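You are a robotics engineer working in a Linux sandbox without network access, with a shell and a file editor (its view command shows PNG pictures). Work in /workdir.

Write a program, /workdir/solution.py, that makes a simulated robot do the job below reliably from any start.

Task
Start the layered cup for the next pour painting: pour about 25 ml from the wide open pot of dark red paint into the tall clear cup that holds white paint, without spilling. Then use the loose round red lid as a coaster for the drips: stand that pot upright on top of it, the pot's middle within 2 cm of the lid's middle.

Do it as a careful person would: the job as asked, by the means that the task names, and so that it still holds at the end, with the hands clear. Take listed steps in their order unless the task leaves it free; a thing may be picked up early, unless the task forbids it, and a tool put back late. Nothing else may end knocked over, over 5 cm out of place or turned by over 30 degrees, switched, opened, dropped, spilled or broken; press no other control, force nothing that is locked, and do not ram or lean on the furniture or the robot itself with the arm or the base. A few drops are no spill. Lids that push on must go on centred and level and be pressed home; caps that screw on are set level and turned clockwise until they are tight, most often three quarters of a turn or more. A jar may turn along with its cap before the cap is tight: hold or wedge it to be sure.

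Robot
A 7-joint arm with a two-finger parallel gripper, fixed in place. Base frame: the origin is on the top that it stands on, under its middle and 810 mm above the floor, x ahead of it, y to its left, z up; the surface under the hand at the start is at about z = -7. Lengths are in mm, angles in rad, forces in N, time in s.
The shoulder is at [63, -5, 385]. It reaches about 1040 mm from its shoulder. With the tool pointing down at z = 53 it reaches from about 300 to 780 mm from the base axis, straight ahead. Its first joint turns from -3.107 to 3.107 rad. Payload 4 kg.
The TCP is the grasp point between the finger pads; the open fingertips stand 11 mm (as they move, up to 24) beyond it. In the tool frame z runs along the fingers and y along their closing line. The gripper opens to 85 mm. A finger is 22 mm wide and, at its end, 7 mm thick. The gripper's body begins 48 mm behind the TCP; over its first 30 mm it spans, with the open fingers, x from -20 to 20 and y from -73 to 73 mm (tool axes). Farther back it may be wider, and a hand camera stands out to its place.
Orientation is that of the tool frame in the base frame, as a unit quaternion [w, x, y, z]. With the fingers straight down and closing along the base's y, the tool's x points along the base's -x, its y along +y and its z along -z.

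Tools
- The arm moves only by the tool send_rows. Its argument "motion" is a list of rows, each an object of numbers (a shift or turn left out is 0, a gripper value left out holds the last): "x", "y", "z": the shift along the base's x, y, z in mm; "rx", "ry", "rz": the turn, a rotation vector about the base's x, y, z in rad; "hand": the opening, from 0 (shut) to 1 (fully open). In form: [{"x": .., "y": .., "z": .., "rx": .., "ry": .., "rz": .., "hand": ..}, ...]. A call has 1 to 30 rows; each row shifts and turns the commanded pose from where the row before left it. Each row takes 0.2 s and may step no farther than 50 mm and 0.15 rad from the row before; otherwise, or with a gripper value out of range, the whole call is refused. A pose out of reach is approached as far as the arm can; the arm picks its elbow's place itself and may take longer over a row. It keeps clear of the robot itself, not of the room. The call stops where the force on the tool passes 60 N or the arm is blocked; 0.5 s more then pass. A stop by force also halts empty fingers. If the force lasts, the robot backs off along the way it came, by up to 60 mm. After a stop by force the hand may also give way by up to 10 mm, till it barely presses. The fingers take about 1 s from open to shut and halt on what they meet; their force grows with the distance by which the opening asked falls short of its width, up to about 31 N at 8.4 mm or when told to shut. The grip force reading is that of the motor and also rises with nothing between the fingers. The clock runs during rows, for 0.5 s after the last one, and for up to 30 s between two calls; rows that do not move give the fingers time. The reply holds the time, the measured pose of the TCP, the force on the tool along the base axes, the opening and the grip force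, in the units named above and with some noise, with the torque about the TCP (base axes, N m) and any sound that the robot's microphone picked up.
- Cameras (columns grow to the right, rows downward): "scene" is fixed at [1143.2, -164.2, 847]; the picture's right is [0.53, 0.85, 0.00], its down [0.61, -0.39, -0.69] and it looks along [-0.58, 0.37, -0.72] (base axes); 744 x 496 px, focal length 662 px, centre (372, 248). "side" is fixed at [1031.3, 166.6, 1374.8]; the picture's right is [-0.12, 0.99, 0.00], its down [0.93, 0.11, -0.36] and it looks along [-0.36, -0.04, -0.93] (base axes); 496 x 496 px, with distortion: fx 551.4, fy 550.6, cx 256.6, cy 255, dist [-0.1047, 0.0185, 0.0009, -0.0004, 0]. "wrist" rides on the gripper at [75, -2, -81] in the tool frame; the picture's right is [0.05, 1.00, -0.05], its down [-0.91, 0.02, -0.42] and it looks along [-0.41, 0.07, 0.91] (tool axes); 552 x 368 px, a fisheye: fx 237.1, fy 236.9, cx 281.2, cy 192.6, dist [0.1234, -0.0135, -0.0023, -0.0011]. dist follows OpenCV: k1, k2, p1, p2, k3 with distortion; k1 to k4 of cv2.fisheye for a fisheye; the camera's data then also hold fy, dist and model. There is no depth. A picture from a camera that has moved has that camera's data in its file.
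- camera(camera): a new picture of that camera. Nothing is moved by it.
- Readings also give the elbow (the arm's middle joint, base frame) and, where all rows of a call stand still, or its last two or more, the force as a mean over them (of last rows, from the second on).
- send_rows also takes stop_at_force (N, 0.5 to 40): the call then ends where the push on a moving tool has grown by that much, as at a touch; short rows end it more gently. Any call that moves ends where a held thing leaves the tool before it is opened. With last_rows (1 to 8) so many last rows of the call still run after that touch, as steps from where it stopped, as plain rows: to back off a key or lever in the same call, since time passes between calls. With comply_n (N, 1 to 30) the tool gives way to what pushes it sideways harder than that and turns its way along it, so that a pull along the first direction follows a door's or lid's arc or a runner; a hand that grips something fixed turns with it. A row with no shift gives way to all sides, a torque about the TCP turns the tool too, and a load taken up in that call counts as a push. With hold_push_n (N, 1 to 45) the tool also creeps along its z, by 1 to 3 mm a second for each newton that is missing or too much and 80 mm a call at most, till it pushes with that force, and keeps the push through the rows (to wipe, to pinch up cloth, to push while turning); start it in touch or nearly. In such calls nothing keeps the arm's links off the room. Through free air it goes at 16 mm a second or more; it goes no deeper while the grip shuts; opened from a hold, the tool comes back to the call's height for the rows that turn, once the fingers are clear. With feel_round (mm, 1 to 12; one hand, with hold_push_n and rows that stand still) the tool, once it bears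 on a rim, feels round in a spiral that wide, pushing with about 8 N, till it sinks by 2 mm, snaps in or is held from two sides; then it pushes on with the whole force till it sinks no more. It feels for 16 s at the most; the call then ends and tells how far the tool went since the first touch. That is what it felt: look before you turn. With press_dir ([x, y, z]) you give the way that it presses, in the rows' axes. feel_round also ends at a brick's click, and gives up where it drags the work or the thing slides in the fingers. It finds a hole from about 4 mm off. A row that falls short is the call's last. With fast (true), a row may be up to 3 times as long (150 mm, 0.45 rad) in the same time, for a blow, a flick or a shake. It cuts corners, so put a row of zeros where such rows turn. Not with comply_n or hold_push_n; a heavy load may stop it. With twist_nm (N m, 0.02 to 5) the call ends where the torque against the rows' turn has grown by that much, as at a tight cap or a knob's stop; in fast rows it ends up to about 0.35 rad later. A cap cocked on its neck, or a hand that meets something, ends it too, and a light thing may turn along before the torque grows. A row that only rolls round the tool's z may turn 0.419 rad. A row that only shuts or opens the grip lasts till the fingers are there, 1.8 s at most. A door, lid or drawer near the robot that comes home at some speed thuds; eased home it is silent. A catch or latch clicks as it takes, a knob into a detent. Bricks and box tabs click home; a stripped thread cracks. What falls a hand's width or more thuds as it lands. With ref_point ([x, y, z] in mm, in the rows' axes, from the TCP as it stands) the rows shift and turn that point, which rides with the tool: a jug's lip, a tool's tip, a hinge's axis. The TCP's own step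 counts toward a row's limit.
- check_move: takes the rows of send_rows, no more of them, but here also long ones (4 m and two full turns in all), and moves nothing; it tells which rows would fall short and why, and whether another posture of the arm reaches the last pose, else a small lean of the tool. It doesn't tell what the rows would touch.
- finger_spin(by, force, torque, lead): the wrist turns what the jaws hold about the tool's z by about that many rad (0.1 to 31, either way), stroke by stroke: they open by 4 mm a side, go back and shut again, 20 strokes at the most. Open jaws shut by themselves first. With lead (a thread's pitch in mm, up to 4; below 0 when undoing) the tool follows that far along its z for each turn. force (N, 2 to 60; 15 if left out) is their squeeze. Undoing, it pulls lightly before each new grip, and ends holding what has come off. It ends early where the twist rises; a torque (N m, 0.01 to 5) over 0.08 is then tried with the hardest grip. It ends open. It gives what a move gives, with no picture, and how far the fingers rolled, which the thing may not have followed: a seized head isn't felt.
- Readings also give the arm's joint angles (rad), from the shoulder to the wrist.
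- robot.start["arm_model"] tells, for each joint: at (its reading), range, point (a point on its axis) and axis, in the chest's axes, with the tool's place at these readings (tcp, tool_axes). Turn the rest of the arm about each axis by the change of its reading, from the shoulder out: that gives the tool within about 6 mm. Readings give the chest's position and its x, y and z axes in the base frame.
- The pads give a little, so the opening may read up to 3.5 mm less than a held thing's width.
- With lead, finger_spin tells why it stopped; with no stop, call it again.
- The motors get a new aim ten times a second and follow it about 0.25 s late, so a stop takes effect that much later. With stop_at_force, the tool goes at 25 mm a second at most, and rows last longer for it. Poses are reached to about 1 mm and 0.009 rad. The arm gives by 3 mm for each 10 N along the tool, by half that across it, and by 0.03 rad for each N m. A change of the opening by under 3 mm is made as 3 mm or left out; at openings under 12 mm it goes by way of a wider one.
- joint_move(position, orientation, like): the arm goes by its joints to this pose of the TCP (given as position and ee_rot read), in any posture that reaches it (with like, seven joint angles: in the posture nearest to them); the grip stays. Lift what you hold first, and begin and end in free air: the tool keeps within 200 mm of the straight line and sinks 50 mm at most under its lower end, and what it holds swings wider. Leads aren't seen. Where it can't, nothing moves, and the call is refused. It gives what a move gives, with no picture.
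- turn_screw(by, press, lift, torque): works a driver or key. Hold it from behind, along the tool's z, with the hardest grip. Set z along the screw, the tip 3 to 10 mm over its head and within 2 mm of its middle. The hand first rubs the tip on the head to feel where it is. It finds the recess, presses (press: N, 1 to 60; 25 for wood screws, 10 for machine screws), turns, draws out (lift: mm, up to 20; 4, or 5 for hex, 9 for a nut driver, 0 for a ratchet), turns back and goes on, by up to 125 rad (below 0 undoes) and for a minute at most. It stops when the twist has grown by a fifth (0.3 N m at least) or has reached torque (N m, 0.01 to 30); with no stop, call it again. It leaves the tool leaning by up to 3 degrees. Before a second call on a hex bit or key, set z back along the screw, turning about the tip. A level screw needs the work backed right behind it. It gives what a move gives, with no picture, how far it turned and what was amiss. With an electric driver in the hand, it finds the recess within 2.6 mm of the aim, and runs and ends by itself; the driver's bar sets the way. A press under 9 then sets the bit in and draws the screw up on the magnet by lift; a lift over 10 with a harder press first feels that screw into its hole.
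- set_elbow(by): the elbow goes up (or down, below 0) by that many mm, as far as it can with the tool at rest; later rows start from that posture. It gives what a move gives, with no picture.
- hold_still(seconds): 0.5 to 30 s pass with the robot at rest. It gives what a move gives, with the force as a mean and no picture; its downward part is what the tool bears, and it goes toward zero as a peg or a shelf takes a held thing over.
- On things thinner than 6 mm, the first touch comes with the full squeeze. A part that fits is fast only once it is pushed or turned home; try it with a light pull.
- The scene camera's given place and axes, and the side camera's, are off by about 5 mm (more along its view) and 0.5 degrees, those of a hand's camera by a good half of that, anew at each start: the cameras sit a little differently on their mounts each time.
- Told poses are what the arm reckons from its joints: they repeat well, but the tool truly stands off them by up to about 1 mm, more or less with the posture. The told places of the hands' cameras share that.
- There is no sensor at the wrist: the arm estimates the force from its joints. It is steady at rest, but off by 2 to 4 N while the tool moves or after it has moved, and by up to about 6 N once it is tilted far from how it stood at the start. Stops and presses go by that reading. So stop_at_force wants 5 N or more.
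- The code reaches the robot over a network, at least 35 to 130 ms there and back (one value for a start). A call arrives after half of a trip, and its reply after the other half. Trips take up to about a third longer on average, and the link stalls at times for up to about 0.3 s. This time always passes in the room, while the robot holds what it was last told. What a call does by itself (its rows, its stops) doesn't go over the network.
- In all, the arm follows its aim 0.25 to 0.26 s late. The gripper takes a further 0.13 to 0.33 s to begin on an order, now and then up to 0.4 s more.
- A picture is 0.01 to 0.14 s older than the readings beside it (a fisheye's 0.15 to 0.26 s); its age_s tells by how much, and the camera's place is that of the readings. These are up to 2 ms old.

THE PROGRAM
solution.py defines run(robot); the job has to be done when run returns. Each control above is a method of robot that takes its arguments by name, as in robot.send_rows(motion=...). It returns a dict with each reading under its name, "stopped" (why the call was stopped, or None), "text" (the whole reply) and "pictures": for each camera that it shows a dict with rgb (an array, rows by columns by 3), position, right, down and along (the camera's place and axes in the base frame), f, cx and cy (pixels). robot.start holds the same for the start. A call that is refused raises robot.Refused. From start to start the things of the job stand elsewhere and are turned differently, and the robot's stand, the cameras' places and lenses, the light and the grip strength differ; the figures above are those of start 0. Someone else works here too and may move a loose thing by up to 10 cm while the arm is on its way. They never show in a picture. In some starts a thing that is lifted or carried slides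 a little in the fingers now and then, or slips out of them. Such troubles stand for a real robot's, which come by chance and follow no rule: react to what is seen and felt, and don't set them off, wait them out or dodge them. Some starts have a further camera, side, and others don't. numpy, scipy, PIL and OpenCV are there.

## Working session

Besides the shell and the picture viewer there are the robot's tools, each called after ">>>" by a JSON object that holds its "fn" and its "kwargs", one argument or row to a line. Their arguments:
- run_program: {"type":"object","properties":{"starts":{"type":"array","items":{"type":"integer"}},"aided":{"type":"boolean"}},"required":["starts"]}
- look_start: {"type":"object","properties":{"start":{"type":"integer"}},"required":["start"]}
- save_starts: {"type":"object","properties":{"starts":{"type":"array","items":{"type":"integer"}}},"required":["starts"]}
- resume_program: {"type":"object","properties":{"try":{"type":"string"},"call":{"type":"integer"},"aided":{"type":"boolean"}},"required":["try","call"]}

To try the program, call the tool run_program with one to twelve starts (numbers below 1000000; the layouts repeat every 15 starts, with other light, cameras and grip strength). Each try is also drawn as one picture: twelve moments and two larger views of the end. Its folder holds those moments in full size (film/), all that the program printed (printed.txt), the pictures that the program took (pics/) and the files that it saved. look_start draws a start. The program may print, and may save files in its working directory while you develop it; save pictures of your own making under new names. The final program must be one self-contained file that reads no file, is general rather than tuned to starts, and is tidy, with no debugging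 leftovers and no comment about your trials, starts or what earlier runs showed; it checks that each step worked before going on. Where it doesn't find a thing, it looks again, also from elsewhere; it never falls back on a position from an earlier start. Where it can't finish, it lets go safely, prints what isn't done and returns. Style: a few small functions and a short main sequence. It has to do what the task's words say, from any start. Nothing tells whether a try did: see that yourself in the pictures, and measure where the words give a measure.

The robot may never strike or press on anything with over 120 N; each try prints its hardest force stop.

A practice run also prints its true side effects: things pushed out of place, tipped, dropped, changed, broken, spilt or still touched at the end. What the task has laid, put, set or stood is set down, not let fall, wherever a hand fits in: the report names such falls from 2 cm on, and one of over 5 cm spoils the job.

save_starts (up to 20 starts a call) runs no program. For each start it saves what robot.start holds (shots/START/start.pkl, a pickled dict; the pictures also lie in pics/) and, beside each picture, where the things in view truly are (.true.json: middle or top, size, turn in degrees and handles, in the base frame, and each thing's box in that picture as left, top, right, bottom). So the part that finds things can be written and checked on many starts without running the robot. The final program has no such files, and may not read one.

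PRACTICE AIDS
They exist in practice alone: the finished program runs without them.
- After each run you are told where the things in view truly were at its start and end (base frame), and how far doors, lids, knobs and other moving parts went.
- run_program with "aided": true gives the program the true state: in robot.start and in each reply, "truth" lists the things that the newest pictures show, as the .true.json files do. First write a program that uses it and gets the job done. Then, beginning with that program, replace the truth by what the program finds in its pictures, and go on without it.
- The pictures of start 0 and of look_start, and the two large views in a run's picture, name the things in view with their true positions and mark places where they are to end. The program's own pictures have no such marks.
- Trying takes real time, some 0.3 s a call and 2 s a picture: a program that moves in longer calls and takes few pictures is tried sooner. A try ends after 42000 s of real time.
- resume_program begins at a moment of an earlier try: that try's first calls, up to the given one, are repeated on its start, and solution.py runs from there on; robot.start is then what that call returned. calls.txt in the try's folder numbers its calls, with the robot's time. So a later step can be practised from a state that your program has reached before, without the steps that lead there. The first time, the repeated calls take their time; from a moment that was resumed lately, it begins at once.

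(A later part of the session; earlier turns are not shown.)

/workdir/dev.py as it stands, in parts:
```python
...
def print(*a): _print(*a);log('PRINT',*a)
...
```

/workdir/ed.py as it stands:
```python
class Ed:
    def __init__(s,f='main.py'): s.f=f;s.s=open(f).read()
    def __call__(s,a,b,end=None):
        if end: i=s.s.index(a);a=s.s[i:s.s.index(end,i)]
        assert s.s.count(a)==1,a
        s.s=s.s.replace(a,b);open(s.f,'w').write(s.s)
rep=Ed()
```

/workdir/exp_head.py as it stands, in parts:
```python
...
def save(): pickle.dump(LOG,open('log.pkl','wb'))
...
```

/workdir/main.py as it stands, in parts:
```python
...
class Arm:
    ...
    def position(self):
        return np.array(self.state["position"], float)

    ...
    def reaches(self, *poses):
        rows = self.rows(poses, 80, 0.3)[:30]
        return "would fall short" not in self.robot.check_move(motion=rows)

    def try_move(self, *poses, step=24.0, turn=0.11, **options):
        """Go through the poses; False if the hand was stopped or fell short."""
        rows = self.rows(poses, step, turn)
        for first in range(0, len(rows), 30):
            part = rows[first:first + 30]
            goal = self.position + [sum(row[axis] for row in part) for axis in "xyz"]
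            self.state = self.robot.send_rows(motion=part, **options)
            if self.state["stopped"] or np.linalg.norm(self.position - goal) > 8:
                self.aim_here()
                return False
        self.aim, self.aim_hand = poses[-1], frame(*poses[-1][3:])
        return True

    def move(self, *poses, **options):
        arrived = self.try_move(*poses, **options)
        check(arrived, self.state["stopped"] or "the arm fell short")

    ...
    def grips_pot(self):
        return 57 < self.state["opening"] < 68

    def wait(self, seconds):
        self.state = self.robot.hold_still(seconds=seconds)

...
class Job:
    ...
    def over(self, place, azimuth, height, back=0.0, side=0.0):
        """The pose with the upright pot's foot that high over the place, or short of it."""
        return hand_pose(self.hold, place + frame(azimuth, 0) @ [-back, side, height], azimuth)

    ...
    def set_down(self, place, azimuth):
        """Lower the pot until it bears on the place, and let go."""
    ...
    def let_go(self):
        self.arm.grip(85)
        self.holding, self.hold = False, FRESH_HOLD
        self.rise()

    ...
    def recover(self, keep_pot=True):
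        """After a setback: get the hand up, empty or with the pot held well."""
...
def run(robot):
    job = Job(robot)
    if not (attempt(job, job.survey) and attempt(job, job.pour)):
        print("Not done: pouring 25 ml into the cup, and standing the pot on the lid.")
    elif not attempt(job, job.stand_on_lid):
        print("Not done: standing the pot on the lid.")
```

>>> {"fn": "run_program", "kwargs": {
  "starts": [45000,45001,45003,45004,45005,45006,45007,45008,45009,45010,45012,45014]
}}

```text
start 45000: the program ran to its end; ended at 133 s after 104 calls; force stops 0; side effects: none; picture: runs/022_start45000/film.png
truly, at the start (base frame, mm): crimson paint pot middle [709.0, -26.0, 11.0], turned -7.0 degrees; white paint cup middle [903.0, 204.0, 40.0], turned 23.0 degrees; crimson paint lid middle [370.0, 92.0, -4.0], turned -20.0 degrees; blower switch middle [303.0, 313.0, 47.0], turned to 8.0 degrees (shut 8.0, open -8.0); mini blower middle [343.0, 282.0, 24.0], turned 21.0 degrees; battery pack middle [321.0, 232.0, 22.0], turned 21.0 degrees; wet painted panel middle [335.0, 463.0, 7.0], turned -29.0 degrees
truly, at the end (base frame, mm): crimson paint pot middle [368.0, 95.0, 22.0], turned 122.0 degrees; white paint cup middle [903.0, 204.0, 40.0], turned 23.0 degrees; crimson paint lid middle [372.0, 93.0, -4.0], turned -20.0 degrees; battery pack middle [321.0, 232.0, 22.0], turned 21.0 degrees; blower impeller middle [313.0, 275.0, 49.0], turned to -0.0 degrees (shut 0.0, open 360.0); mini blower middle [343.0, 282.0, 24.0], turned 21.0 degrees; blower switch middle [303.0, 313.0, 47.0], turned to 8.0 degrees (shut 8.0, open -8.0)
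truly, parts that move: blower switch turns from 8 (shut) to -8 (open) degrees: 8 at the start, 8 to 8 on the way, 8 at the end; blower impeller turns from 0 (shut) to 360 (open) degrees: -0 at the start, -0 to -0 on the way, -0 at the end; kitchen scale tare button slides from 0 (shut) to 2 (open) mm: -0 at the start, -0 to -0 on the way, -0 at the end
Setback: the pot slid in the fingers
Poured about 21 of 25 ml.
The pot stands on the lid, 5 mm from its middle.

start 45001: the program ran to its end; ended at 100 s after 79 calls; force stops 0; side effects: none; picture: runs/022_start45001/film.png
truly, at the start (base frame, mm): crimson paint pot middle [447.0, -288.0, 15.0], turned -37.0 degrees; white paint cup middle [689.0, -480.0, 44.0], turned -62.0 degrees; crimson paint lid middle [279.0, -197.0, -1.0], turned 11.0 degrees
truly, at the end (base frame, mm): crimson paint pot middle [277.0, -197.0, 26.0], turned 89.0 degrees; white paint cup middle [689.0, -480.0, 44.0], turned -62.0 degrees; crimson paint lid middle [278.0, -197.0, -1.0], turned 11.0 degrees; battery pack middle [313.0, -55.0, 26.0], turned -14.0 degrees; blower impeller middle [331.0, -15.0, 52.0], turned to -0.0 degrees (shut 0.0, open 360.0); mini blower middle [360.0, -27.0, 28.0], turned -14.0 degrees; blower switch middle [345.0, 22.0, 51.0], turned to 8.0 degrees (shut 8.0, open -8.0)
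truly, parts that move: blower impeller turns from 0 (shut) to 360 (open) degrees: -0 at the start, -0 to -0 on the way, -0 at the end; blower switch turns from 8 (shut) to -8 (open) degrees: 8 at the start, 8 to 8 on the way, 8 at the end; kitchen scale tare button slides from 0 (shut) to 2 (open) mm: -0 at the start, -0 to -0 on the way, -0 at the end
Poured about 25 of 25 ml.
The pot stands on the lid, 3 mm from its middle.

start 45003: the program ran to its end; ended at 97 s after 79 calls; force stops 0; side effects: none; picture: runs/022_start45003/film.png
truly, at the start (base frame, mm): crimson paint pot middle [443.0, 419.0, 13.0], turned -4.0 degrees; white paint cup middle [401.0, 280.0, 41.0], turned 50.0 degrees; crimson paint lid middle [569.0, 528.0, -3.0], turned -117.0 degrees; thin white paint pot middle [487.0, 33.0, 17.0], turned -6.0 degrees
truly, at the end (base frame, mm): crimson paint pot middle [570.0, 528.0, 23.0], turned 55.0 degrees; white paint cup middle [401.0, 280.0, 41.0], turned 50.0 degrees; crimson paint lid middle [569.0, 528.0, -3.0], turned -117.0 degrees; battery pack middle [726.0, 479.0, 24.0], turned -80.0 degrees; blower impeller middle [770.0, 479.0, 50.0], turned to -0.0 degrees (shut 0.0, open 360.0); mini blower middle [771.0, 448.0, 25.0], turned -80.0 degrees; blower switch middle [809.0, 481.0, 49.0], turned to 8.0 degrees (shut 8.0, open -8.0); thin white paint pot middle [487.0, 33.0, 17.0], turned -6.0 degrees; thin white paint lid middle [487.0, 33.0, -3.0], turned -6.0 degrees; wet painted panel middle [842.0, 220.0, 8.0], turned -89.0 degrees
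truly, parts that move: blower impeller turns from 0 (shut) to 360 (open) degrees: -0 at the start, -0 to -0 on the way, -0 at the end; blower switch turns from 8 (shut) to -8 (open) degrees: 8 at the start, 8 to 8 on the way, 8 at the end; kitchen scale tare button slides from 0 (shut) to 2 (open) mm: -0 at the start, -0 to -0 on the way, -0 at the end
Poured about 24 of 25 ml.
The pot stands on the lid, 1 mm from its middle.

start 45004: the program ran to its end; ended at 97 s after 79 calls; force stops 0; side effects: none; picture: runs/022_start45004/film.png
truly, at the start (base frame, mm): crimson paint pot middle [385.0, 308.0, 19.0], turned -13.0 degrees; white paint cup middle [181.0, 207.0, 47.0], turned -135.0 degrees; crimson paint lid middle [627.0, 486.0, 3.0], turned 172.0 degrees
truly, at the end (base frame, mm): crimson paint pot middle [628.0, 488.0, 29.0], turned -76.0 degrees; white paint cup middle [181.0, 207.0, 47.0], turned -135.0 degrees; crimson paint lid middle [628.0, 487.0, 3.0], turned 172.0 degrees; battery pack middle [732.0, 382.0, 30.0], turned -107.0 degrees; blower impeller middle [771.0, 362.0, 56.0], turned to -0.0 degrees (shut 0.0, open 360.0); mini blower middle [758.0, 334.0, 31.0], turned -107.0 degrees; blower switch middle [807.0, 346.0, 55.0], turned to 8.0 degrees (shut 8.0, open -8.0); wet painted panel middle [881.0, 207.0, 14.0], turned -153.0 degrees; thin white paint pot middle [510.0, 6.0, 23.0], turned -10.0 degrees; thin white paint lid middle [511.0, 7.0, 3.0], turned -15.0 degrees
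truly, parts that move: blower impeller turns from 0 (shut) to 360 (open) degrees: -0 at the start, -0 to -0 on the way, -0 at the end; blower switch turns from 8 (shut) to -8 (open) degrees: 8 at the start, 8 to 8 on the way, 8 at the end; kitchen scale tare button slides from 0 (shut) to 2 (open) mm: -0 at the start, -0 to -0 on the way, -0 at the end
Poured about 23 of 25 ml.
The pot stands on the lid, 4 mm from its middle.

start 45005: the program ran to its end; ended at 109 s after 80 calls; force stops 0; side effects: none; picture: runs/022_start45005/film.png
truly, at the start (base frame, mm): crimson paint pot middle [618.0, 12.0, 19.0], turned 50.0 degrees; white paint cup middle [334.0, 75.0, 48.0], turned -50.0 degrees; crimson paint lid middle [854.0, -54.0, 4.0], turned -135.0 degrees
truly, at the end (base frame, mm): crimson paint pot middle [854.0, -56.0, 30.0], turned 45.0 degrees; white paint cup middle [334.0, 75.0, 48.0], turned -50.0 degrees; crimson paint lid middle [854.0, -54.0, 4.0], turned -135.0 degrees; battery pack middle [873.0, -215.0, 30.0], turned -86.0 degrees; blower impeller middle [917.0, -220.0, 57.0], turned to -0.0 degrees (shut 0.0, open 360.0); mini blower middle [915.0, -251.0, 32.0], turned -86.0 degrees; blower switch middle [956.0, -222.0, 55.0], turned to 8.0 degrees (shut 8.0, open -8.0); wet painted panel middle [881.0, -395.0, 15.0], turned 167.0 degrees; thin white paint pot middle [443.0, -330.0, 24.0], turned -53.0 degrees; thin white paint lid middle [443.0, -330.0, 4.0], turned -53.0 degrees
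truly, parts that move: blower impeller turns from 0 (shut) to 360 (open) degrees: -0 at the start, -0 to -0 on the way, -0 at the end; blower switch turns from 8 (shut) to -8 (open) degrees: 8 at the start, 8 to 8 on the way, 8 at the end
Poured about 25 of 25 ml.
The pot stands on the lid, 2 mm from its middle.

start 45006: the program ran to its end; ended at 98 s after 79 calls; force stops 0; side effects: none; picture: runs/022_start45006/film.png
truly, at the start (base frame, mm): crimson paint pot middle [693.0, -100.0, 14.0], turned 75.0 degrees; white paint cup middle [818.0, -96.0, 43.0], turned 0.0 degrees; crimson paint lid middle [385.0, 42.0, -2.0], turned -58.0 degrees; battery pack middle [365.0, 229.0, 25.0], turned 42.0 degrees; blower impeller middle [342.0, 267.0, 51.0], turned to -0.0 degrees (shut 0.0, open 360.0); mini blower middle [367.0, 284.0, 26.0], turned 42.0 degrees; blower switch middle [319.0, 299.0, 50.0], turned to 8.0 degrees (shut 8.0, open -8.0)
truly, at the end (base frame, mm): crimson paint pot middle [384.0, 41.0, 25.0], turned -164.0 degrees; white paint cup middle [818.0, -96.0, 43.0], turned 0.0 degrees; crimson paint lid middle [385.0, 42.0, -2.0], turned -58.0 degrees; battery pack middle [365.0, 229.0, 25.0], turned 42.0 degrees; blower impeller middle [342.0, 267.0, 51.0], turned to -0.0 degrees (shut 0.0, open 360.0); mini blower middle [367.0, 284.0, 26.0], turned 42.0 degrees; blower switch middle [319.0, 299.0, 50.0], turned to 8.0 degrees (shut 8.0, open -8.0)
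truly, parts that move: blower impeller turns from 0 (shut) to 360 (open) degrees: -0 at the start, -0 to -0 on the way, -0 at the end; blower switch turns from 8 (shut) to -8 (open) degrees: 8 at the start, 8 to 8 on the way, 8 at the end; kitchen scale tare button slides from 0 (shut) to 2 (open) mm: -0 at the start, -0 to -0 on the way, -0 at the end
Poured about 25 of 25 ml.
The pot stands on the lid, 2 mm from its middle.

start 45007: the program ran to its end; ended at 106 s after 86 calls; force stops 0; side effects: none; picture: runs/022_start45007/film.png
truly, at the start (base frame, mm): crimson paint pot middle [553.0, -15.0, 19.0], turned -118.0 degrees; white paint cup middle [695.0, 9.0, 48.0], turned 7.0 degrees; crimson paint lid middle [379.0, 71.0, 3.0], turned -21.0 degrees; blower impeller middle [368.0, 224.0, 56.0], turned to -0.0 degrees (shut 0.0, open 360.0); battery pack middle [412.0, 223.0, 30.0], turned 100.0 degrees; blower switch middle [328.0, 221.0, 55.0], turned to 8.0 degrees (shut 8.0, open -8.0); mini blower middle [367.0, 254.0, 31.0], turned 100.0 degrees
truly, at the end (base frame, mm): crimson paint pot middle [377.0, 70.0, 30.0], turned 1.0 degrees; white paint cup middle [695.0, 9.0, 48.0], turned 7.0 degrees; crimson paint lid middle [379.0, 71.0, 3.0], turned -21.0 degrees; blower impeller middle [368.0, 224.0, 56.0], turned to -0.0 degrees (shut 0.0, open 360.0); battery pack middle [412.0, 223.0, 30.0], turned 100.0 degrees; blower switch middle [328.0, 221.0, 55.0], turned to 8.0 degrees (shut 8.0, open -8.0); mini blower middle [367.0, 254.0, 31.0], turned 100.0 degrees
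truly, parts that move: blower impeller turns from 0 (shut) to 360 (open) degrees: -0 at the start, -0 to -0 on the way, -0 at the end; blower switch turns from 8 (shut) to -8 (open) degrees: 8 at the start, 8 to 8 on the way, 8 at the end
Poured about 24 of 25 ml.
The pot stands on the lid, 3 mm from its middle.

start 45008: the program ran to its end; ended at 100 s after 79 calls; force stops 0; side effects: none; picture: runs/022_start45008/film.png
truly, at the start (base frame, mm): crimson paint pot middle [551.0, -91.0, 15.0], turned 102.0 degrees; white paint cup middle [847.0, -25.0, 44.0], turned 153.0 degrees; crimson paint lid middle [365.0, 52.0, -1.0], turned -16.0 degrees; blower switch middle [293.0, 246.0, 51.0], turned to 8.0 degrees (shut 8.0, open -8.0); blower impeller middle [300.0, 207.0, 52.0], turned to -0.0 degrees (shut 0.0, open 360.0); wet painted panel middle [405.0, 424.0, 10.0], turned -33.0 degrees; mini blower middle [330.0, 211.0, 27.0], turned 16.0 degrees
truly, at the end (base frame, mm): crimson paint pot middle [365.0, 53.0, 26.0], turned -141.0 degrees; white paint cup middle [847.0, -25.0, 44.0], turned 153.0 degrees; crimson paint lid middle [365.0, 52.0, -1.0], turned -16.0 degrees; battery pack middle [304.0, 163.0, 26.0], turned 16.0 degrees; blower impeller middle [300.0, 207.0, 52.0], turned to -0.0 degrees (shut 0.0, open 360.0); mini blower middle [330.0, 211.0, 27.0], turned 16.0 degrees; blower switch middle [293.0, 246.0, 51.0], turned to 8.0 degrees (shut 8.0, open -8.0)
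truly, parts that move: blower switch turns from 8 (shut) to -8 (open) degrees: 8 at the start, 8 to 8 on the way, 8 at the end; blower impeller turns from 0 (shut) to 360 (open) degrees: -0 at the start, -0 to -0 on the way, -0 at the end; kitchen scale tare button slides from 0 (shut) to 2 (open) mm: -0 at the start, -0 to -0 on the way, -0 at the end
Poured about 25 of 25 ml.
The pot stands on the lid, 2 mm from its middle.

start 45009: the program ran to its end; ended at 191 s after 163 calls; force stops 0; side effects: none; picture: runs/022_start45009/film.png
truly, at the start (base frame, mm): crimson paint pot middle [486.0, 0.0, 18.0], turned -1.0 degrees; white paint cup middle [685.0, 26.0, 47.0], turned -91.0 degrees; crimson paint lid middle [358.0, 85.0, 2.0], turned 18.0 degrees; blower impeller middle [229.0, 311.0, 55.0], turned to -0.0 degrees (shut 0.0, open 360.0); blower switch middle [218.0, 349.0, 54.0], turned to 8.0 degrees (shut 8.0, open -8.0); wet painted panel middle [348.0, 459.0, 14.0], turned -25.0 degrees; mini blower middle [259.0, 318.0, 30.0], turned 22.0 degrees; battery pack middle [237.0, 268.0, 29.0], turned 22.0 degrees
truly, at the end (base frame, mm): crimson paint pot middle [358.0, 86.0, 29.0], turned -10.0 degrees; white paint cup middle [685.0, 26.0, 47.0], turned -91.0 degrees; crimson paint lid middle [358.0, 85.0, 2.0], turned 18.0 degrees; battery pack middle [237.0, 268.0, 29.0], turned 22.0 degrees; blower impeller middle [229.0, 311.0, 55.0], turned to -0.0 degrees (shut 0.0, open 360.0); mini blower middle [259.0, 318.0, 30.0], turned 22.0 degrees; blower switch middle [218.0, 349.0, 54.0], turned to 8.0 degrees (shut 8.0, open -8.0); wet painted panel middle [348.0, 459.0, 14.0], turned -25.0 degrees; thin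 white paint pot middle [730.0, 402.0, 22.0], turned 134.0 degrees
truly, parts that move: blower impeller turns from 0 (shut) to 360 (open) degrees: -0 at the start, -0 to -0 on the way, -0 at the end; blower switch turns from 8 (shut) to -8 (open) degrees: 8 at the start, 8 to 8 on the way, 8 at the end
Setback: the pot slid in the fingers
Setback: stopped in row 5: the held thing left the tool; the commanded pose is now the measured one
Setback: the pot slid in the fingers
Could not get the hand clear: stopped in row 3: the held thing left the tool; the commanded pose is now the measured one
Setback: the pot slipped out
Poured about 24 of 25 ml.
The pot stands on the lid, 1 mm from its middle.

start 45010: the program ran to its end; ended at 123 s after 104 calls; force stops 0; side effects: none; picture: runs/022_start45010/film.png
truly, at the start (base frame, mm): crimson paint pot middle [386.0, 278.0, 14.0], turned 35.0 degrees; white paint cup middle [484.0, 429.0, 43.0], turned -127.0 degrees; crimson paint lid middle [229.0, 260.0, -2.0], turned 32.0 degrees; blower impeller middle [84.0, 379.0, 51.0], turned to -0.0 degrees (shut 0.0, open 360.0); battery pack middle [128.0, 378.0, 25.0], turned 99.0 degrees; blower switch middle [45.0, 377.0, 50.0], turned to 8.0 degrees (shut 8.0, open -8.0); mini blower middle [83.0, 410.0, 26.0], turned 99.0 degrees
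truly, at the end (base frame, mm): crimson paint pot middle [231.0, 258.0, 25.0], turned 89.0 degrees; white paint cup middle [484.0, 429.0, 43.0], turned -127.0 degrees; crimson paint lid middle [229.0, 261.0, -2.0], turned 32.0 degrees; battery pack middle [128.0, 378.0, 25.0], turned 99.0 degrees; blower impeller middle [84.0, 379.0, 51.0], turned to -0.0 degrees (shut 0.0, open 360.0); mini blower middle [83.0, 410.0, 26.0], turned 99.0 degrees; blower switch middle [45.0, 377.0, 50.0], turned to 8.0 degrees (shut 8.0, open -8.0)
truly, parts that move: blower impeller turns from 0 (shut) to 360 (open) degrees: -0 at the start, -0 to -0 on the way, -0 at the end; blower switch turns from 8 (shut) to -8 (open) degrees: 8 at the start, 8 to 8 on the way, 8 at the end
Setback: the pot slid in the fingers
Poured about 26 of 25 ml.
The pot stands on the lid, 2 mm from its middle.

start 45012: the program ran to its end; ended at 116 s after 87 calls; force stops 0; side effects: none; picture: runs/022_start45012/film.png
truly, at the start (base frame, mm): crimson paint pot middle [567.0, -82.0, 14.0], turned -179.0 degrees; white paint cup middle [350.0, 62.0, 43.0], turned 88.0 degrees; crimson paint lid middle [866.0, -27.0, -1.0], turned -153.0 degrees
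truly, at the end (base frame, mm): crimson paint pot middle [870.0, -27.0, 25.0], turned 180.0 degrees; white paint cup middle [350.0, 62.0, 43.0], turned 88.0 degrees; crimson paint lid middle [866.0, -27.0, -1.0], turned -154.0 degrees; battery pack middle [909.0, -197.0, 26.0], turned -75.0 degrees; blower impeller middle [953.0, -194.0, 52.0], turned to -0.0 degrees (shut 0.0, open 360.0); mini blower middle [957.0, -224.0, 27.0], turned -75.0 degrees; blower switch middle [992.0, -187.0, 50.0], turned to 8.0 degrees (shut 8.0, open -8.0); wet painted panel middle [817.0, -415.0, 10.0], turned 126.0 degrees; thin white paint pot middle [470.0, -331.0, 19.0], turned -50.0 degrees; thin white paint lid middle [470.0, -331.0, -1.0], turned -50.0 degrees
truly, parts that move: blower impeller turns from 0 (shut) to 360 (open) degrees: -0 at the start, -0 to -0 on the way, -0 at the end; blower switch turns from 8 (shut) to -8 (open) degrees: 8 at the start, 8 to 8 on the way, 8 at the end; kitchen scale tare button slides from 0 (shut) to 2 (open) mm: -0 at the start, -0 to -0 on the way, -0 at the end
Poured about 19 of 25 ml.
The pot stands on the lid, 6 mm from its middle.

start 45014: the program ran to its end; ended at 97 s after 77 calls; force stops 0; side effects: none; picture: runs/022_start45014/film.png
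truly, at the start (base frame, mm): crimson paint pot middle [403.0, 391.0, 13.0], turned -44.0 degrees; white paint cup middle [307.0, 415.0, 42.0], turned 145.0 degrees; crimson paint lid middle [553.0, 551.0, -2.0], turned -167.0 degrees; thin white paint pot middle [513.0, 72.0, 18.0], turned -1.0 degrees; magenta paint pot middle [571.0, 40.0, 18.0], turned 163.0 degrees; mixing cup middle [429.0, -63.0, 35.0], turned -127.0 degrees; thin white paint lid middle [513.0, 72.0, -3.0], turned -1.0 degrees; magenta paint lid middle [571.0, 40.0, -3.0], turned 163.0 degrees; gold paint pot middle [626.0, -17.0, 19.0], turned 149.0 degrees; mixing cup middle [507.0, -124.0, 35.0], turned -132.0 degrees; gold paint lid middle [625.0, -17.0, -3.0], turned 149.0 degrees; stir stick middle [427.0, -201.0, 72.0], turned -111.0 degrees; purple paint pot middle [682.0, -59.0, 19.0], turned 149.0 degrees; small measuring cup middle [602.0, -126.0, 15.0], turned -163.0 degrees
truly, at the end (base frame, mm): crimson paint pot middle [552.0, 551.0, 24.0], turned -133.0 degrees; white paint cup middle [307.0, 415.0, 42.0], turned 145.0 degrees; crimson paint lid middle [552.0, 550.0, -3.0], turned -167.0 degrees; battery pack middle [713.0, 444.0, 24.0], turned -23.0 degrees; blower impeller middle [737.0, 481.0, 50.0], turned to -0.0 degrees (shut 0.0, open 360.0); mini blower middle [764.0, 465.0, 26.0], turned -23.0 degrees; blower switch middle [757.0, 515.0, 49.0], turned to 8.0 degrees (shut 8.0, open -8.0); wet painted panel middle [797.0, 310.0, 9.0], turned -166.0 degrees; thin white paint pot middle [513.0, 72.0, 18.0], turned -1.0 degrees; thin white paint lid middle [513.0, 72.0, -3.0], turned -1.0 degrees
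truly, parts that move: blower impeller turns from 0 (shut) to 360 (open) degrees: -0 at the start, -0 to -0 on the way, -0 at the end; blower switch turns from 8 (shut) to -8 (open) degrees: 8 at the start, 8 to 8 on the way, 8 at the end; kitchen scale tare button slides from 0 (shut) to 2 (open) mm: -0 at the start, -0 to -0 on the way, -0 at the end
Poured about 25 of 25 ml.
The pot stands on the lid, 1 mm from its middle.
```

```bash
cd /workdir && cat > t65.py <<'E'
import glob,sys,json,numpy as np
from PIL import Image,ImageDraw
d,a,b=sys.argv[1],int(sys.argv[2]),int(sys.argv[3])
t=[]
for k,p in list(enumerate(sorted(glob.glob(d+'/pics/*_wrist.png'))))[a:b]:
    j=json.load(open(p[:-3]+'json'))
    im=Image.open(p).convert('RGB').crop((130,108,430,368));ImageDraw.Draw(im).text((3,3),f"{k} {p[-13:-10]} {np.round(j['position'])}",fill=(255,255,0));t.append(np.array(im))
while len(t)%6:t.append(t[0]*0)
Image.fromarray(np.vstack([np.hstack(t[i:i+6]) for i in range(0,len(t),6)])).save(sys.argv[4])
E
python3 t65.py runs/022_start45009 8 44 v65.png; python3 t65.py runs/022_start45012 9 27 v66.png; cut -c1-60 runs/022_start45009/calls.txt | sed -n 28,135p | sed 's/ s / /; s/send_rows/R/; s/hold_still/H/; s/camera/CAM/; s/check_move/ck/' | tr '\n' ';'; cat runs/022_start45012/pics/060_wrist.json 2>/dev/null || ls runs/022_start45012/pics | tail -3
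```

```text
28 32.9 CAM;29 36.2 R;30 38.4 R;31 38.5 CAM;32 40.2 R;33 41.2 H;34 41.3 CAM;35 42.6 H;36 44.0 R;37 47.0 R;38 48.5 R;39 50.9 R;40 51.0 ck;41 53.2 R;42 54.2 H;43 54.3 CAM;44 56.1 R;45 57.2 H;46 57.2 CAM;47 57.5 ck;48 59.7 R;49 60.8 H;50 60.8 CAM;51 62.6 R;52 63.7 H;53 63.8 CAM;54 67.0 R;55 68.6 R;56 68.7 CAM;57 70.3 R;58 71.4 H;59 71.5 CAM;60 73.0 R;61 74.1 H;62 75.7 R;63 77.4 R;64 77.5 ck;65 79.7 R;66 80.8 H;67 80.8 CAM;68 82.6 R;69 83.7 H;70 83.8 CAM;71 84.0 ck;72 86.2 R;73 87.2 H;74 87.3 CAM;75 89.2 R;76 90.2 H;77 90.3 CAM;78 93.5 R;79 95.8 R;80 95.9 CAM;81 97.6 R;82 98.6 H;83 98.7 CAM;84 100.0 H;85 101.3 R;86 101.4 ck;87 103.8 R;88 104.9 H;89 104.9 CAM;90 106.0 H;91 107.6 R;92 109.0 R;93 109.1 ck;94 109.1 ck;95 109.2 ck;96 109.3 ck;97 113.3 R;98 114.4 H;99 114.5 CAM;100 116.3 R;101 117.3 H;102 117.4 CAM;103 117.6 ck;104 119.8 R;105 120.9 H;106 121.0 CAM;107 122.8 R;108 123.9 H;109 124.0 CAM;110 127.2 R;111 129.5 R;112 129.6 CAM;113 131.2 R;114 132.3 H;115 132.3 CAM;116 135.6 R;117 136.7 H;118 136.8 CAM;119 136.9 ck;120 139.9 R;121 140.9 H;122 141.0 CAM;123 143.5 R;124 144.6 H;125 144.7 CAM;126 149.1 R;127 150.2 H;128 150.2 CAM;129 151.4 H;130 151.4 CAM;131 152.6 H;132 152.8 CAM;133 153.9 H;134 154.0 CAM;135 155.1 H;094_wrist.png
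103_wrist.json
103_wrist.png
```

View /workdir/v65.png

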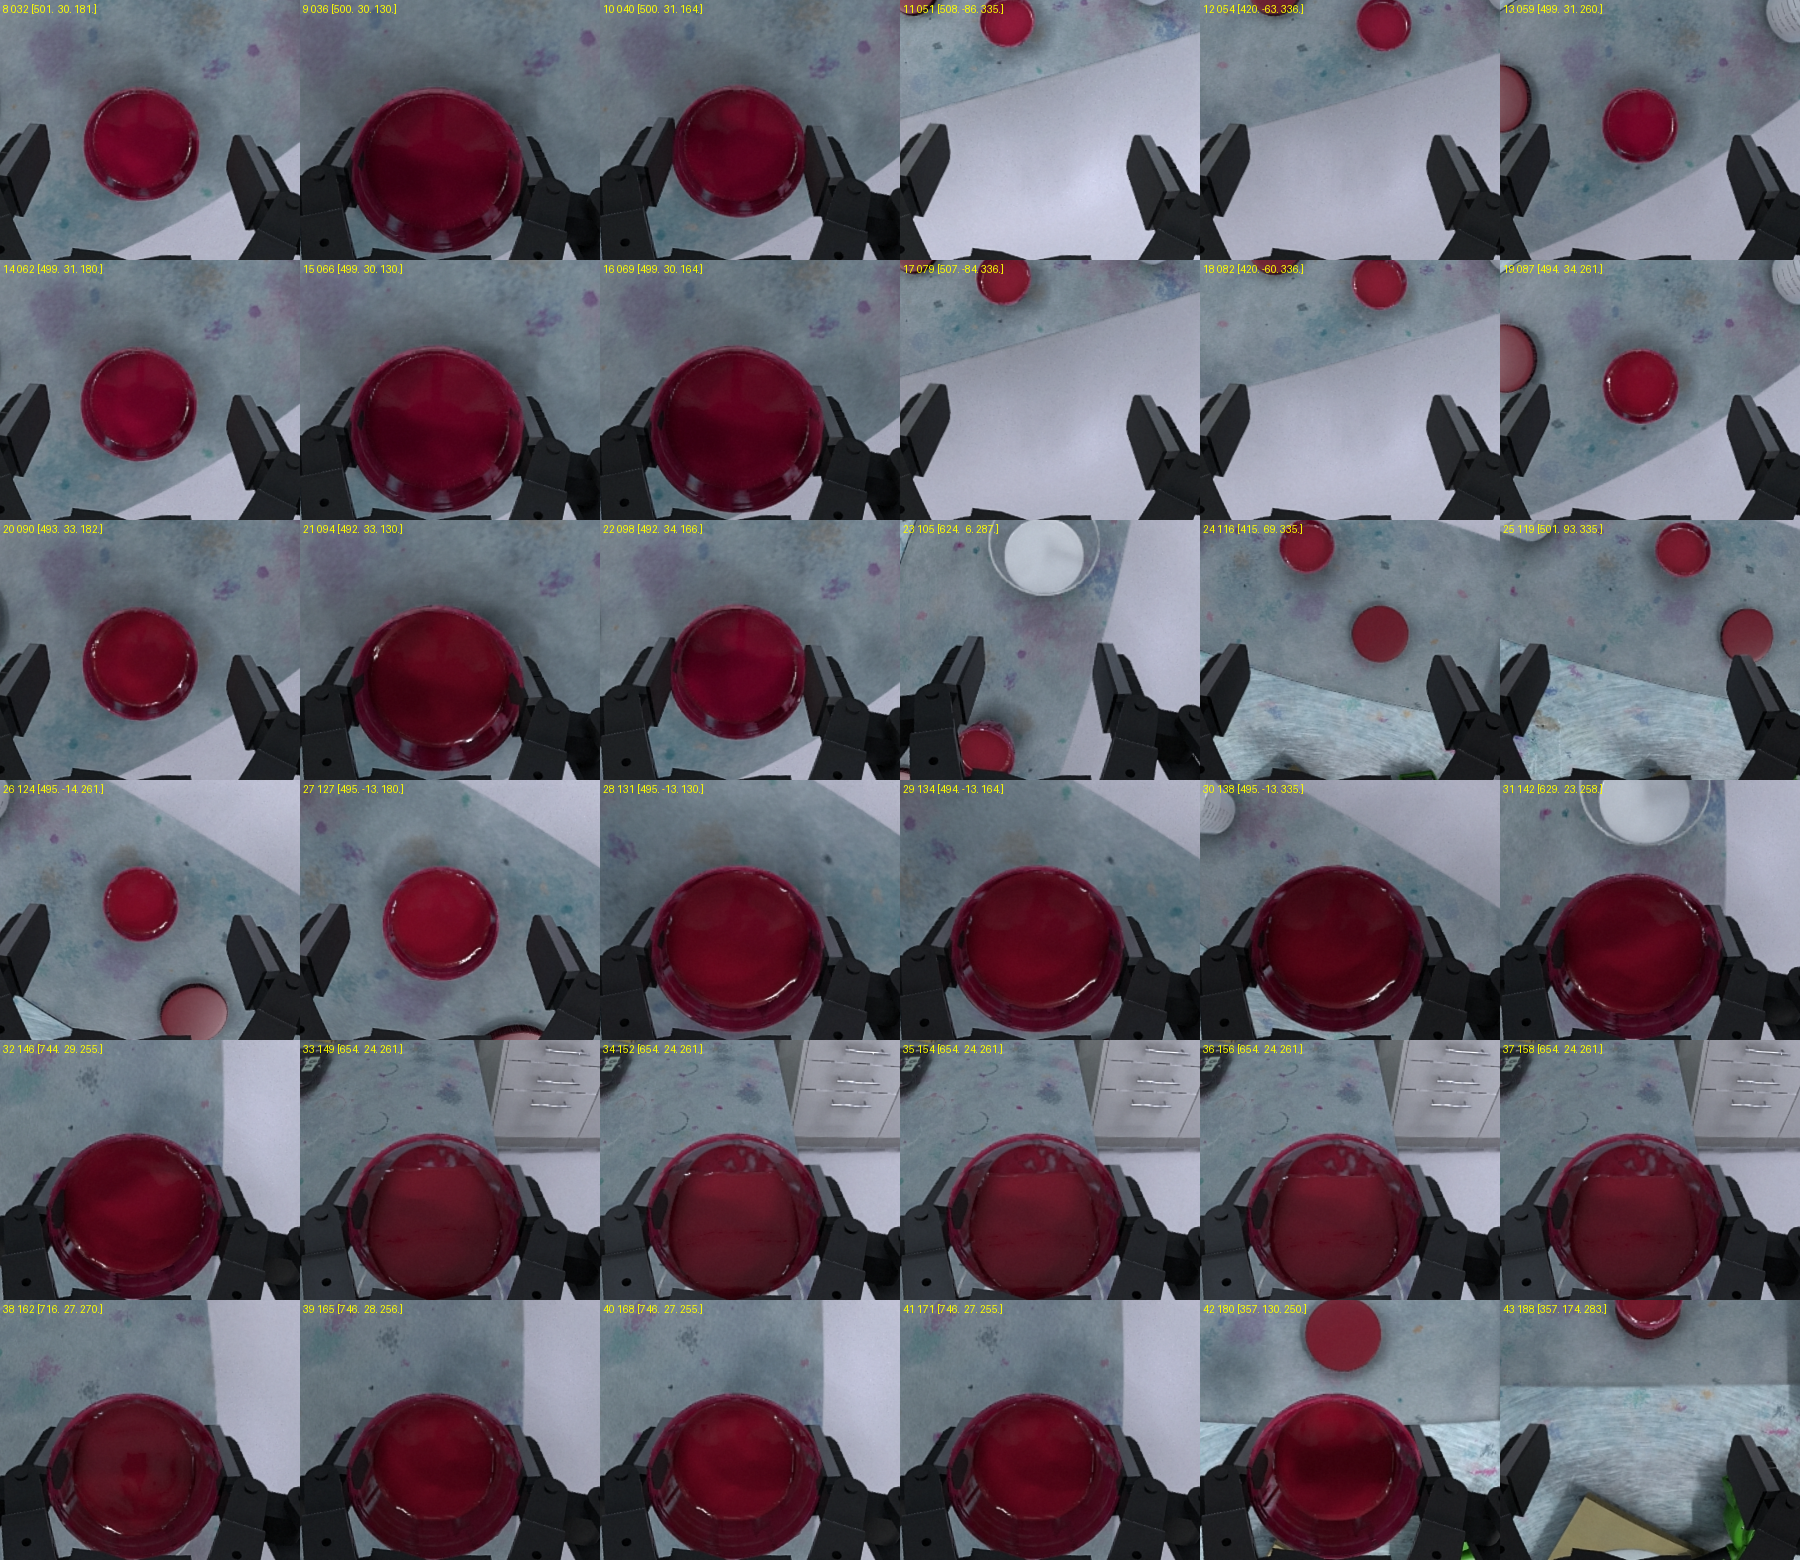

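View /workdir/v66.png

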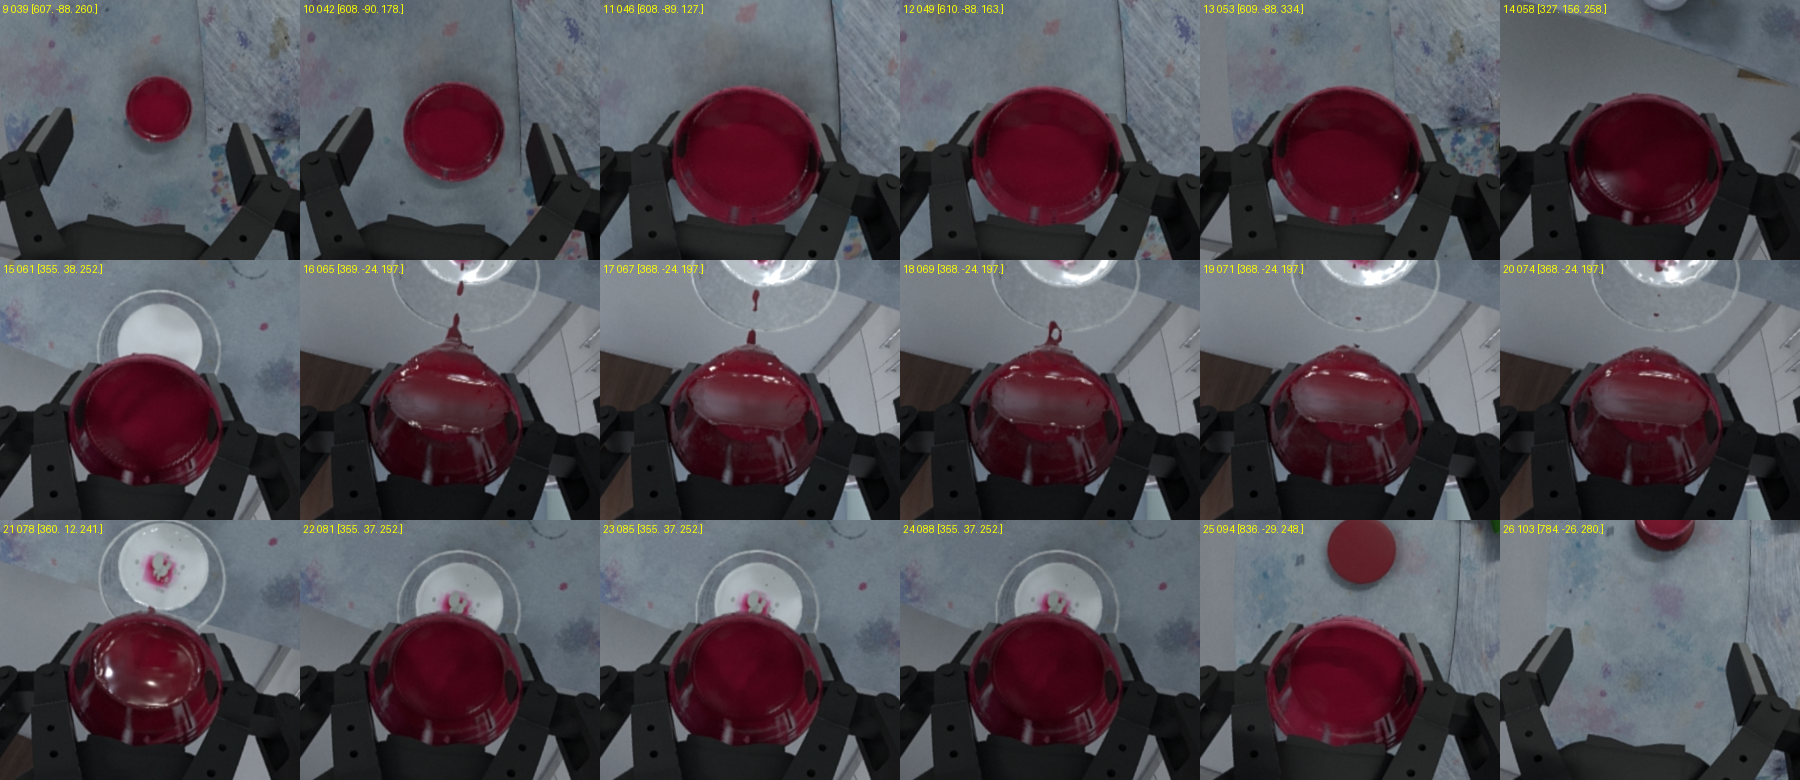

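```bash
cd /workdir && cat > e3.py <<'E'
from ed import rep
rep('''    def set_down(self''','''    def set_down(self, place, azimuth):
        """Lower the pot until it bears on the place, and let go."""
        def gap():
            return arm.position[2] - self.over(place, azimuth, 0)[2]

        arm, feel_from = self.arm, 22 if self.held_well else 45
        if gap() > feel_from:
            arm.move(self.over(place, azimuth, feel_from), step=15)
        for force in (6, 9):
            if arm.grips_pot() and gap() > 6:
                arm.try_move(self.over(place, azimuth, -14), step=2.5, stop_at_force=force)
        self.places["pot"], self.leads["pot"] = place, [place]
        self.let_go()

''',end='    def let_go(')
rep('''def attempt(job, step):''','''def succeeds(job, step):
    try:
        step()
    except (Setback, job.arm.robot.Refused) as setback:
        print(f"Setback: {setback}")
        return False
    return True


def attempt(job, step):
    """Do a step, beginning it again once the hand has recovered. At the last, let go safely."""
    for tries in range(10):
        if (tries == 0 or succeeds(job, job.recover)) and succeeds(job, step):
            return True
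    for _ in range(3):
        if succeeds(job, lambda: job.recover(keep_pot=False)):
            break
    return False


''',end='def run(robot)')
E
python3 e3.py && cat main.py dev.py > solution.py && cat t31.py
```

```text
from cam import *;import sys
from main import pot_poses,GRIP
for r,L in logs(sys.argv[1]):
    print(r,tr(L[9],POT)['size'] if tr(L[9],POT) else '');last=None
    for j,e in enumerate(L):
        t=tr(e,POT)
        if 'hold' not in e or not t: continue
        p,R=e['pose'];H=R@GRIP.T;f,ax=pot_poses(e['hold'][None],p,H)
        est=f[0]+21*ax[0,:,2];true=H.T@(t['centre']-p)
        cur=np.r_[H.T@(est-t['centre']),np.degrees(np.arccos(ax[0,2,2]))-t['tilt']]
        if len(sys.argv)>2 or last is None or abs(cur-last).max()>1.5: print('  ',j,e['tag'],'true',true.round(1),t['tilt'],'err',cur.round(1),e['depth'] and round(e['depth'],1));last=cur
```

>>> {"fn": "run_program", "kwargs": {
  "starts": [45009,45012,45000,587319],
  "aided": true
}}

```text
start 45009: the program ran to its end; ended at 129 s after 107 calls; force stops 0; side effects: none; picture: runs/023_start45009/film.png
truly, at the start (base frame, mm): crimson paint pot middle [486.0, 0.0, 18.0], turned -1.0 degrees; white paint cup middle [685.0, 26.0, 47.0], turned -91.0 degrees; crimson paint lid middle [358.0, 85.0, 2.0], turned 18.0 degrees; blower impeller middle [229.0, 311.0, 55.0], turned to -0.0 degrees (shut 0.0, open 360.0); blower switch middle [218.0, 349.0, 54.0], turned to 8.0 degrees (shut 8.0, open -8.0); wet painted panel middle [348.0, 459.0, 14.0], turned -25.0 degrees; mini blower middle [259.0, 318.0, 30.0], turned 22.0 degrees; battery pack middle [237.0, 268.0, 29.0], turned 22.0 degrees
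truly, at the end (base frame, mm): crimson paint pot middle [358.0, 82.0, 29.0], turned -167.0 degrees; white paint cup middle [685.0, 26.0, 47.0], turned -91.0 degrees; crimson paint lid middle [358.0, 85.0, 2.0], turned 18.0 degrees; battery pack middle [237.0, 268.0, 29.0], turned 22.0 degrees; blower impeller middle [229.0, 311.0, 55.0], turned to -0.0 degrees (shut 0.0, open 360.0); mini blower middle [259.0, 318.0, 30.0], turned 22.0 degrees; blower switch middle [218.0, 349.0, 54.0], turned to 8.0 degrees (shut 8.0, open -8.0); wet painted panel middle [348.0, 459.0, 14.0], turned -25.0 degrees
truly, parts that move: blower impeller turns from 0 (shut) to 360 (open) degrees: -0 at the start, -0 to -0 on the way, -0 at the end; blower switch turns from 8 (shut) to -8 (open) degrees: 8 at the start, 8 to 8 on the way, 8 at the end
Setback: stopped in row 8: the held thing left the tool; the commanded pose is now the measured one
Poured about 27 of 25 ml.
The pot stands on the lid, 4 mm from its middle.

start 45012: the program ran to its end; ended at 115 s after 88 calls; force stops 0; side effects: none; picture: runs/023_start45012/film.png
truly, at the start (base frame, mm): crimson paint pot middle [567.0, -82.0, 14.0], turned -179.0 degrees; white paint cup middle [350.0, 62.0, 43.0], turned 88.0 degrees; crimson paint lid middle [866.0, -27.0, -1.0], turned -153.0 degrees
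truly, at the end (base frame, mm): crimson paint pot middle [867.0, -26.0, 25.0], turned -179.0 degrees; white paint cup middle [350.0, 62.0, 43.0], turned 88.0 degrees; crimson paint lid middle [866.0, -26.0, -1.0], turned -153.0 degrees; battery pack middle [909.0, -197.0, 26.0], turned -75.0 degrees; blower impeller middle [953.0, -194.0, 52.0], turned to -0.0 degrees (shut 0.0, open 360.0); mini blower middle [957.0, -224.0, 27.0], turned -75.0 degrees; blower switch middle [992.0, -187.0, 50.0], turned to 8.0 degrees (shut 8.0, open -8.0); wet painted panel middle [817.0, -415.0, 10.0], turned 126.0 degrees; thin white paint pot middle [470.0, -331.0, 19.0], turned -50.0 degrees; thin white paint lid middle [470.0, -331.0, -1.0], turned -50.0 degrees
truly, parts that move: blower impeller turns from 0 (shut) to 360 (open) degrees: -0 at the start, -0 to -0 on the way, -0 at the end; blower switch turns from 8 (shut) to -8 (open) degrees: 8 at the start, 8 to 8 on the way, 8 at the end; kitchen scale tare button slides from 0 (shut) to 2 (open) mm: -0 at the start, -0 to -0 on the way, -0 at the end
Poured about 26 of 25 ml.
The pot stands on the lid, 3 mm from its middle.

start 45000: the program ran to its end; ended at 101 s after 80 calls; force stops 0; side effects: none; picture: runs/023_start45000/film.png
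truly, at the start (base frame, mm): crimson paint pot middle [709.0, -26.0, 11.0], turned -7.0 degrees; white paint cup middle [903.0, 204.0, 40.0], turned 23.0 degrees; crimson paint lid middle [370.0, 92.0, -4.0], turned -20.0 degrees; blower switch middle [303.0, 313.0, 47.0], turned to 8.0 degrees (shut 8.0, open -8.0); mini blower middle [343.0, 282.0, 24.0], turned 21.0 degrees; battery pack middle [321.0, 232.0, 22.0], turned 21.0 degrees; wet painted panel middle [335.0, 463.0, 7.0], turned -29.0 degrees
truly, at the end (base frame, mm): crimson paint pot middle [366.0, 94.0, 22.0], turned 121.0 degrees; white paint cup middle [903.0, 204.0, 40.0], turned 23.0 degrees; crimson paint lid middle [368.0, 90.0, -4.0], turned -21.0 degrees; battery pack middle [321.0, 232.0, 22.0], turned 21.0 degrees; blower impeller middle [313.0, 275.0, 49.0], turned to -0.0 degrees (shut 0.0, open 360.0); mini blower middle [343.0, 282.0, 24.0], turned 21.0 degrees; blower switch middle [303.0, 313.0, 47.0], turned to 8.0 degrees (shut 8.0, open -8.0)
truly, parts that move: blower switch turns from 8 (shut) to -8 (open) degrees: 8 at the start, 8 to 8 on the way, 8 at the end; blower impeller turns from 0 (shut) to 360 (open) degrees: -0 at the start, -0 to -0 on the way, -0 at the end; kitchen scale tare button slides from 0 (shut) to 2 (open) mm: -0 at the start, -0 to -0 on the way, -0 at the end
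Poured about 24 of 25 ml.
The pot stands on the lid, 5 mm from its middle.

start 587319: the program ran to its end; ended at 104 s after 81 calls; force stops 0; side effects: none; picture: runs/023_start587319/film.png
truly, at the start (base frame, mm): crimson paint pot middle [486.0, 0.0, 18.0], turned -1.0 degrees; white paint cup middle [685.0, 26.0, 47.0], turned -91.0 degrees; crimson paint lid middle [358.0, 85.0, 2.0], turned 18.0 degrees
truly, at the end (base frame, mm): crimson paint pot middle [355.0, 84.0, 29.0], turned 68.0 degrees; white paint cup middle [685.0, 26.0, 47.0], turned -91.0 degrees; crimson paint lid middle [358.0, 85.0, 2.0], turned 18.0 degrees; battery pack middle [237.0, 268.0, 29.0], turned 22.0 degrees; blower impeller middle [229.0, 311.0, 55.0], turned to -0.0 degrees (shut 0.0, open 360.0); mini blower middle [259.0, 318.0, 30.0], turned 22.0 degrees; blower switch middle [218.0, 349.0, 54.0], turned to 8.0 degrees (shut 8.0, open -8.0)
truly, parts that move: blower impeller turns from 0 (shut) to 360 (open) degrees: -0 at the start, -0 to -0 on the way, -0 at the end; blower switch turns from 8 (shut) to -8 (open) degrees: 8 at the start, 8 to 8 on the way, 8 at the end
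Poured about 27 of 25 ml.
The pot stands on the lid, 4 mm from its middle.
```

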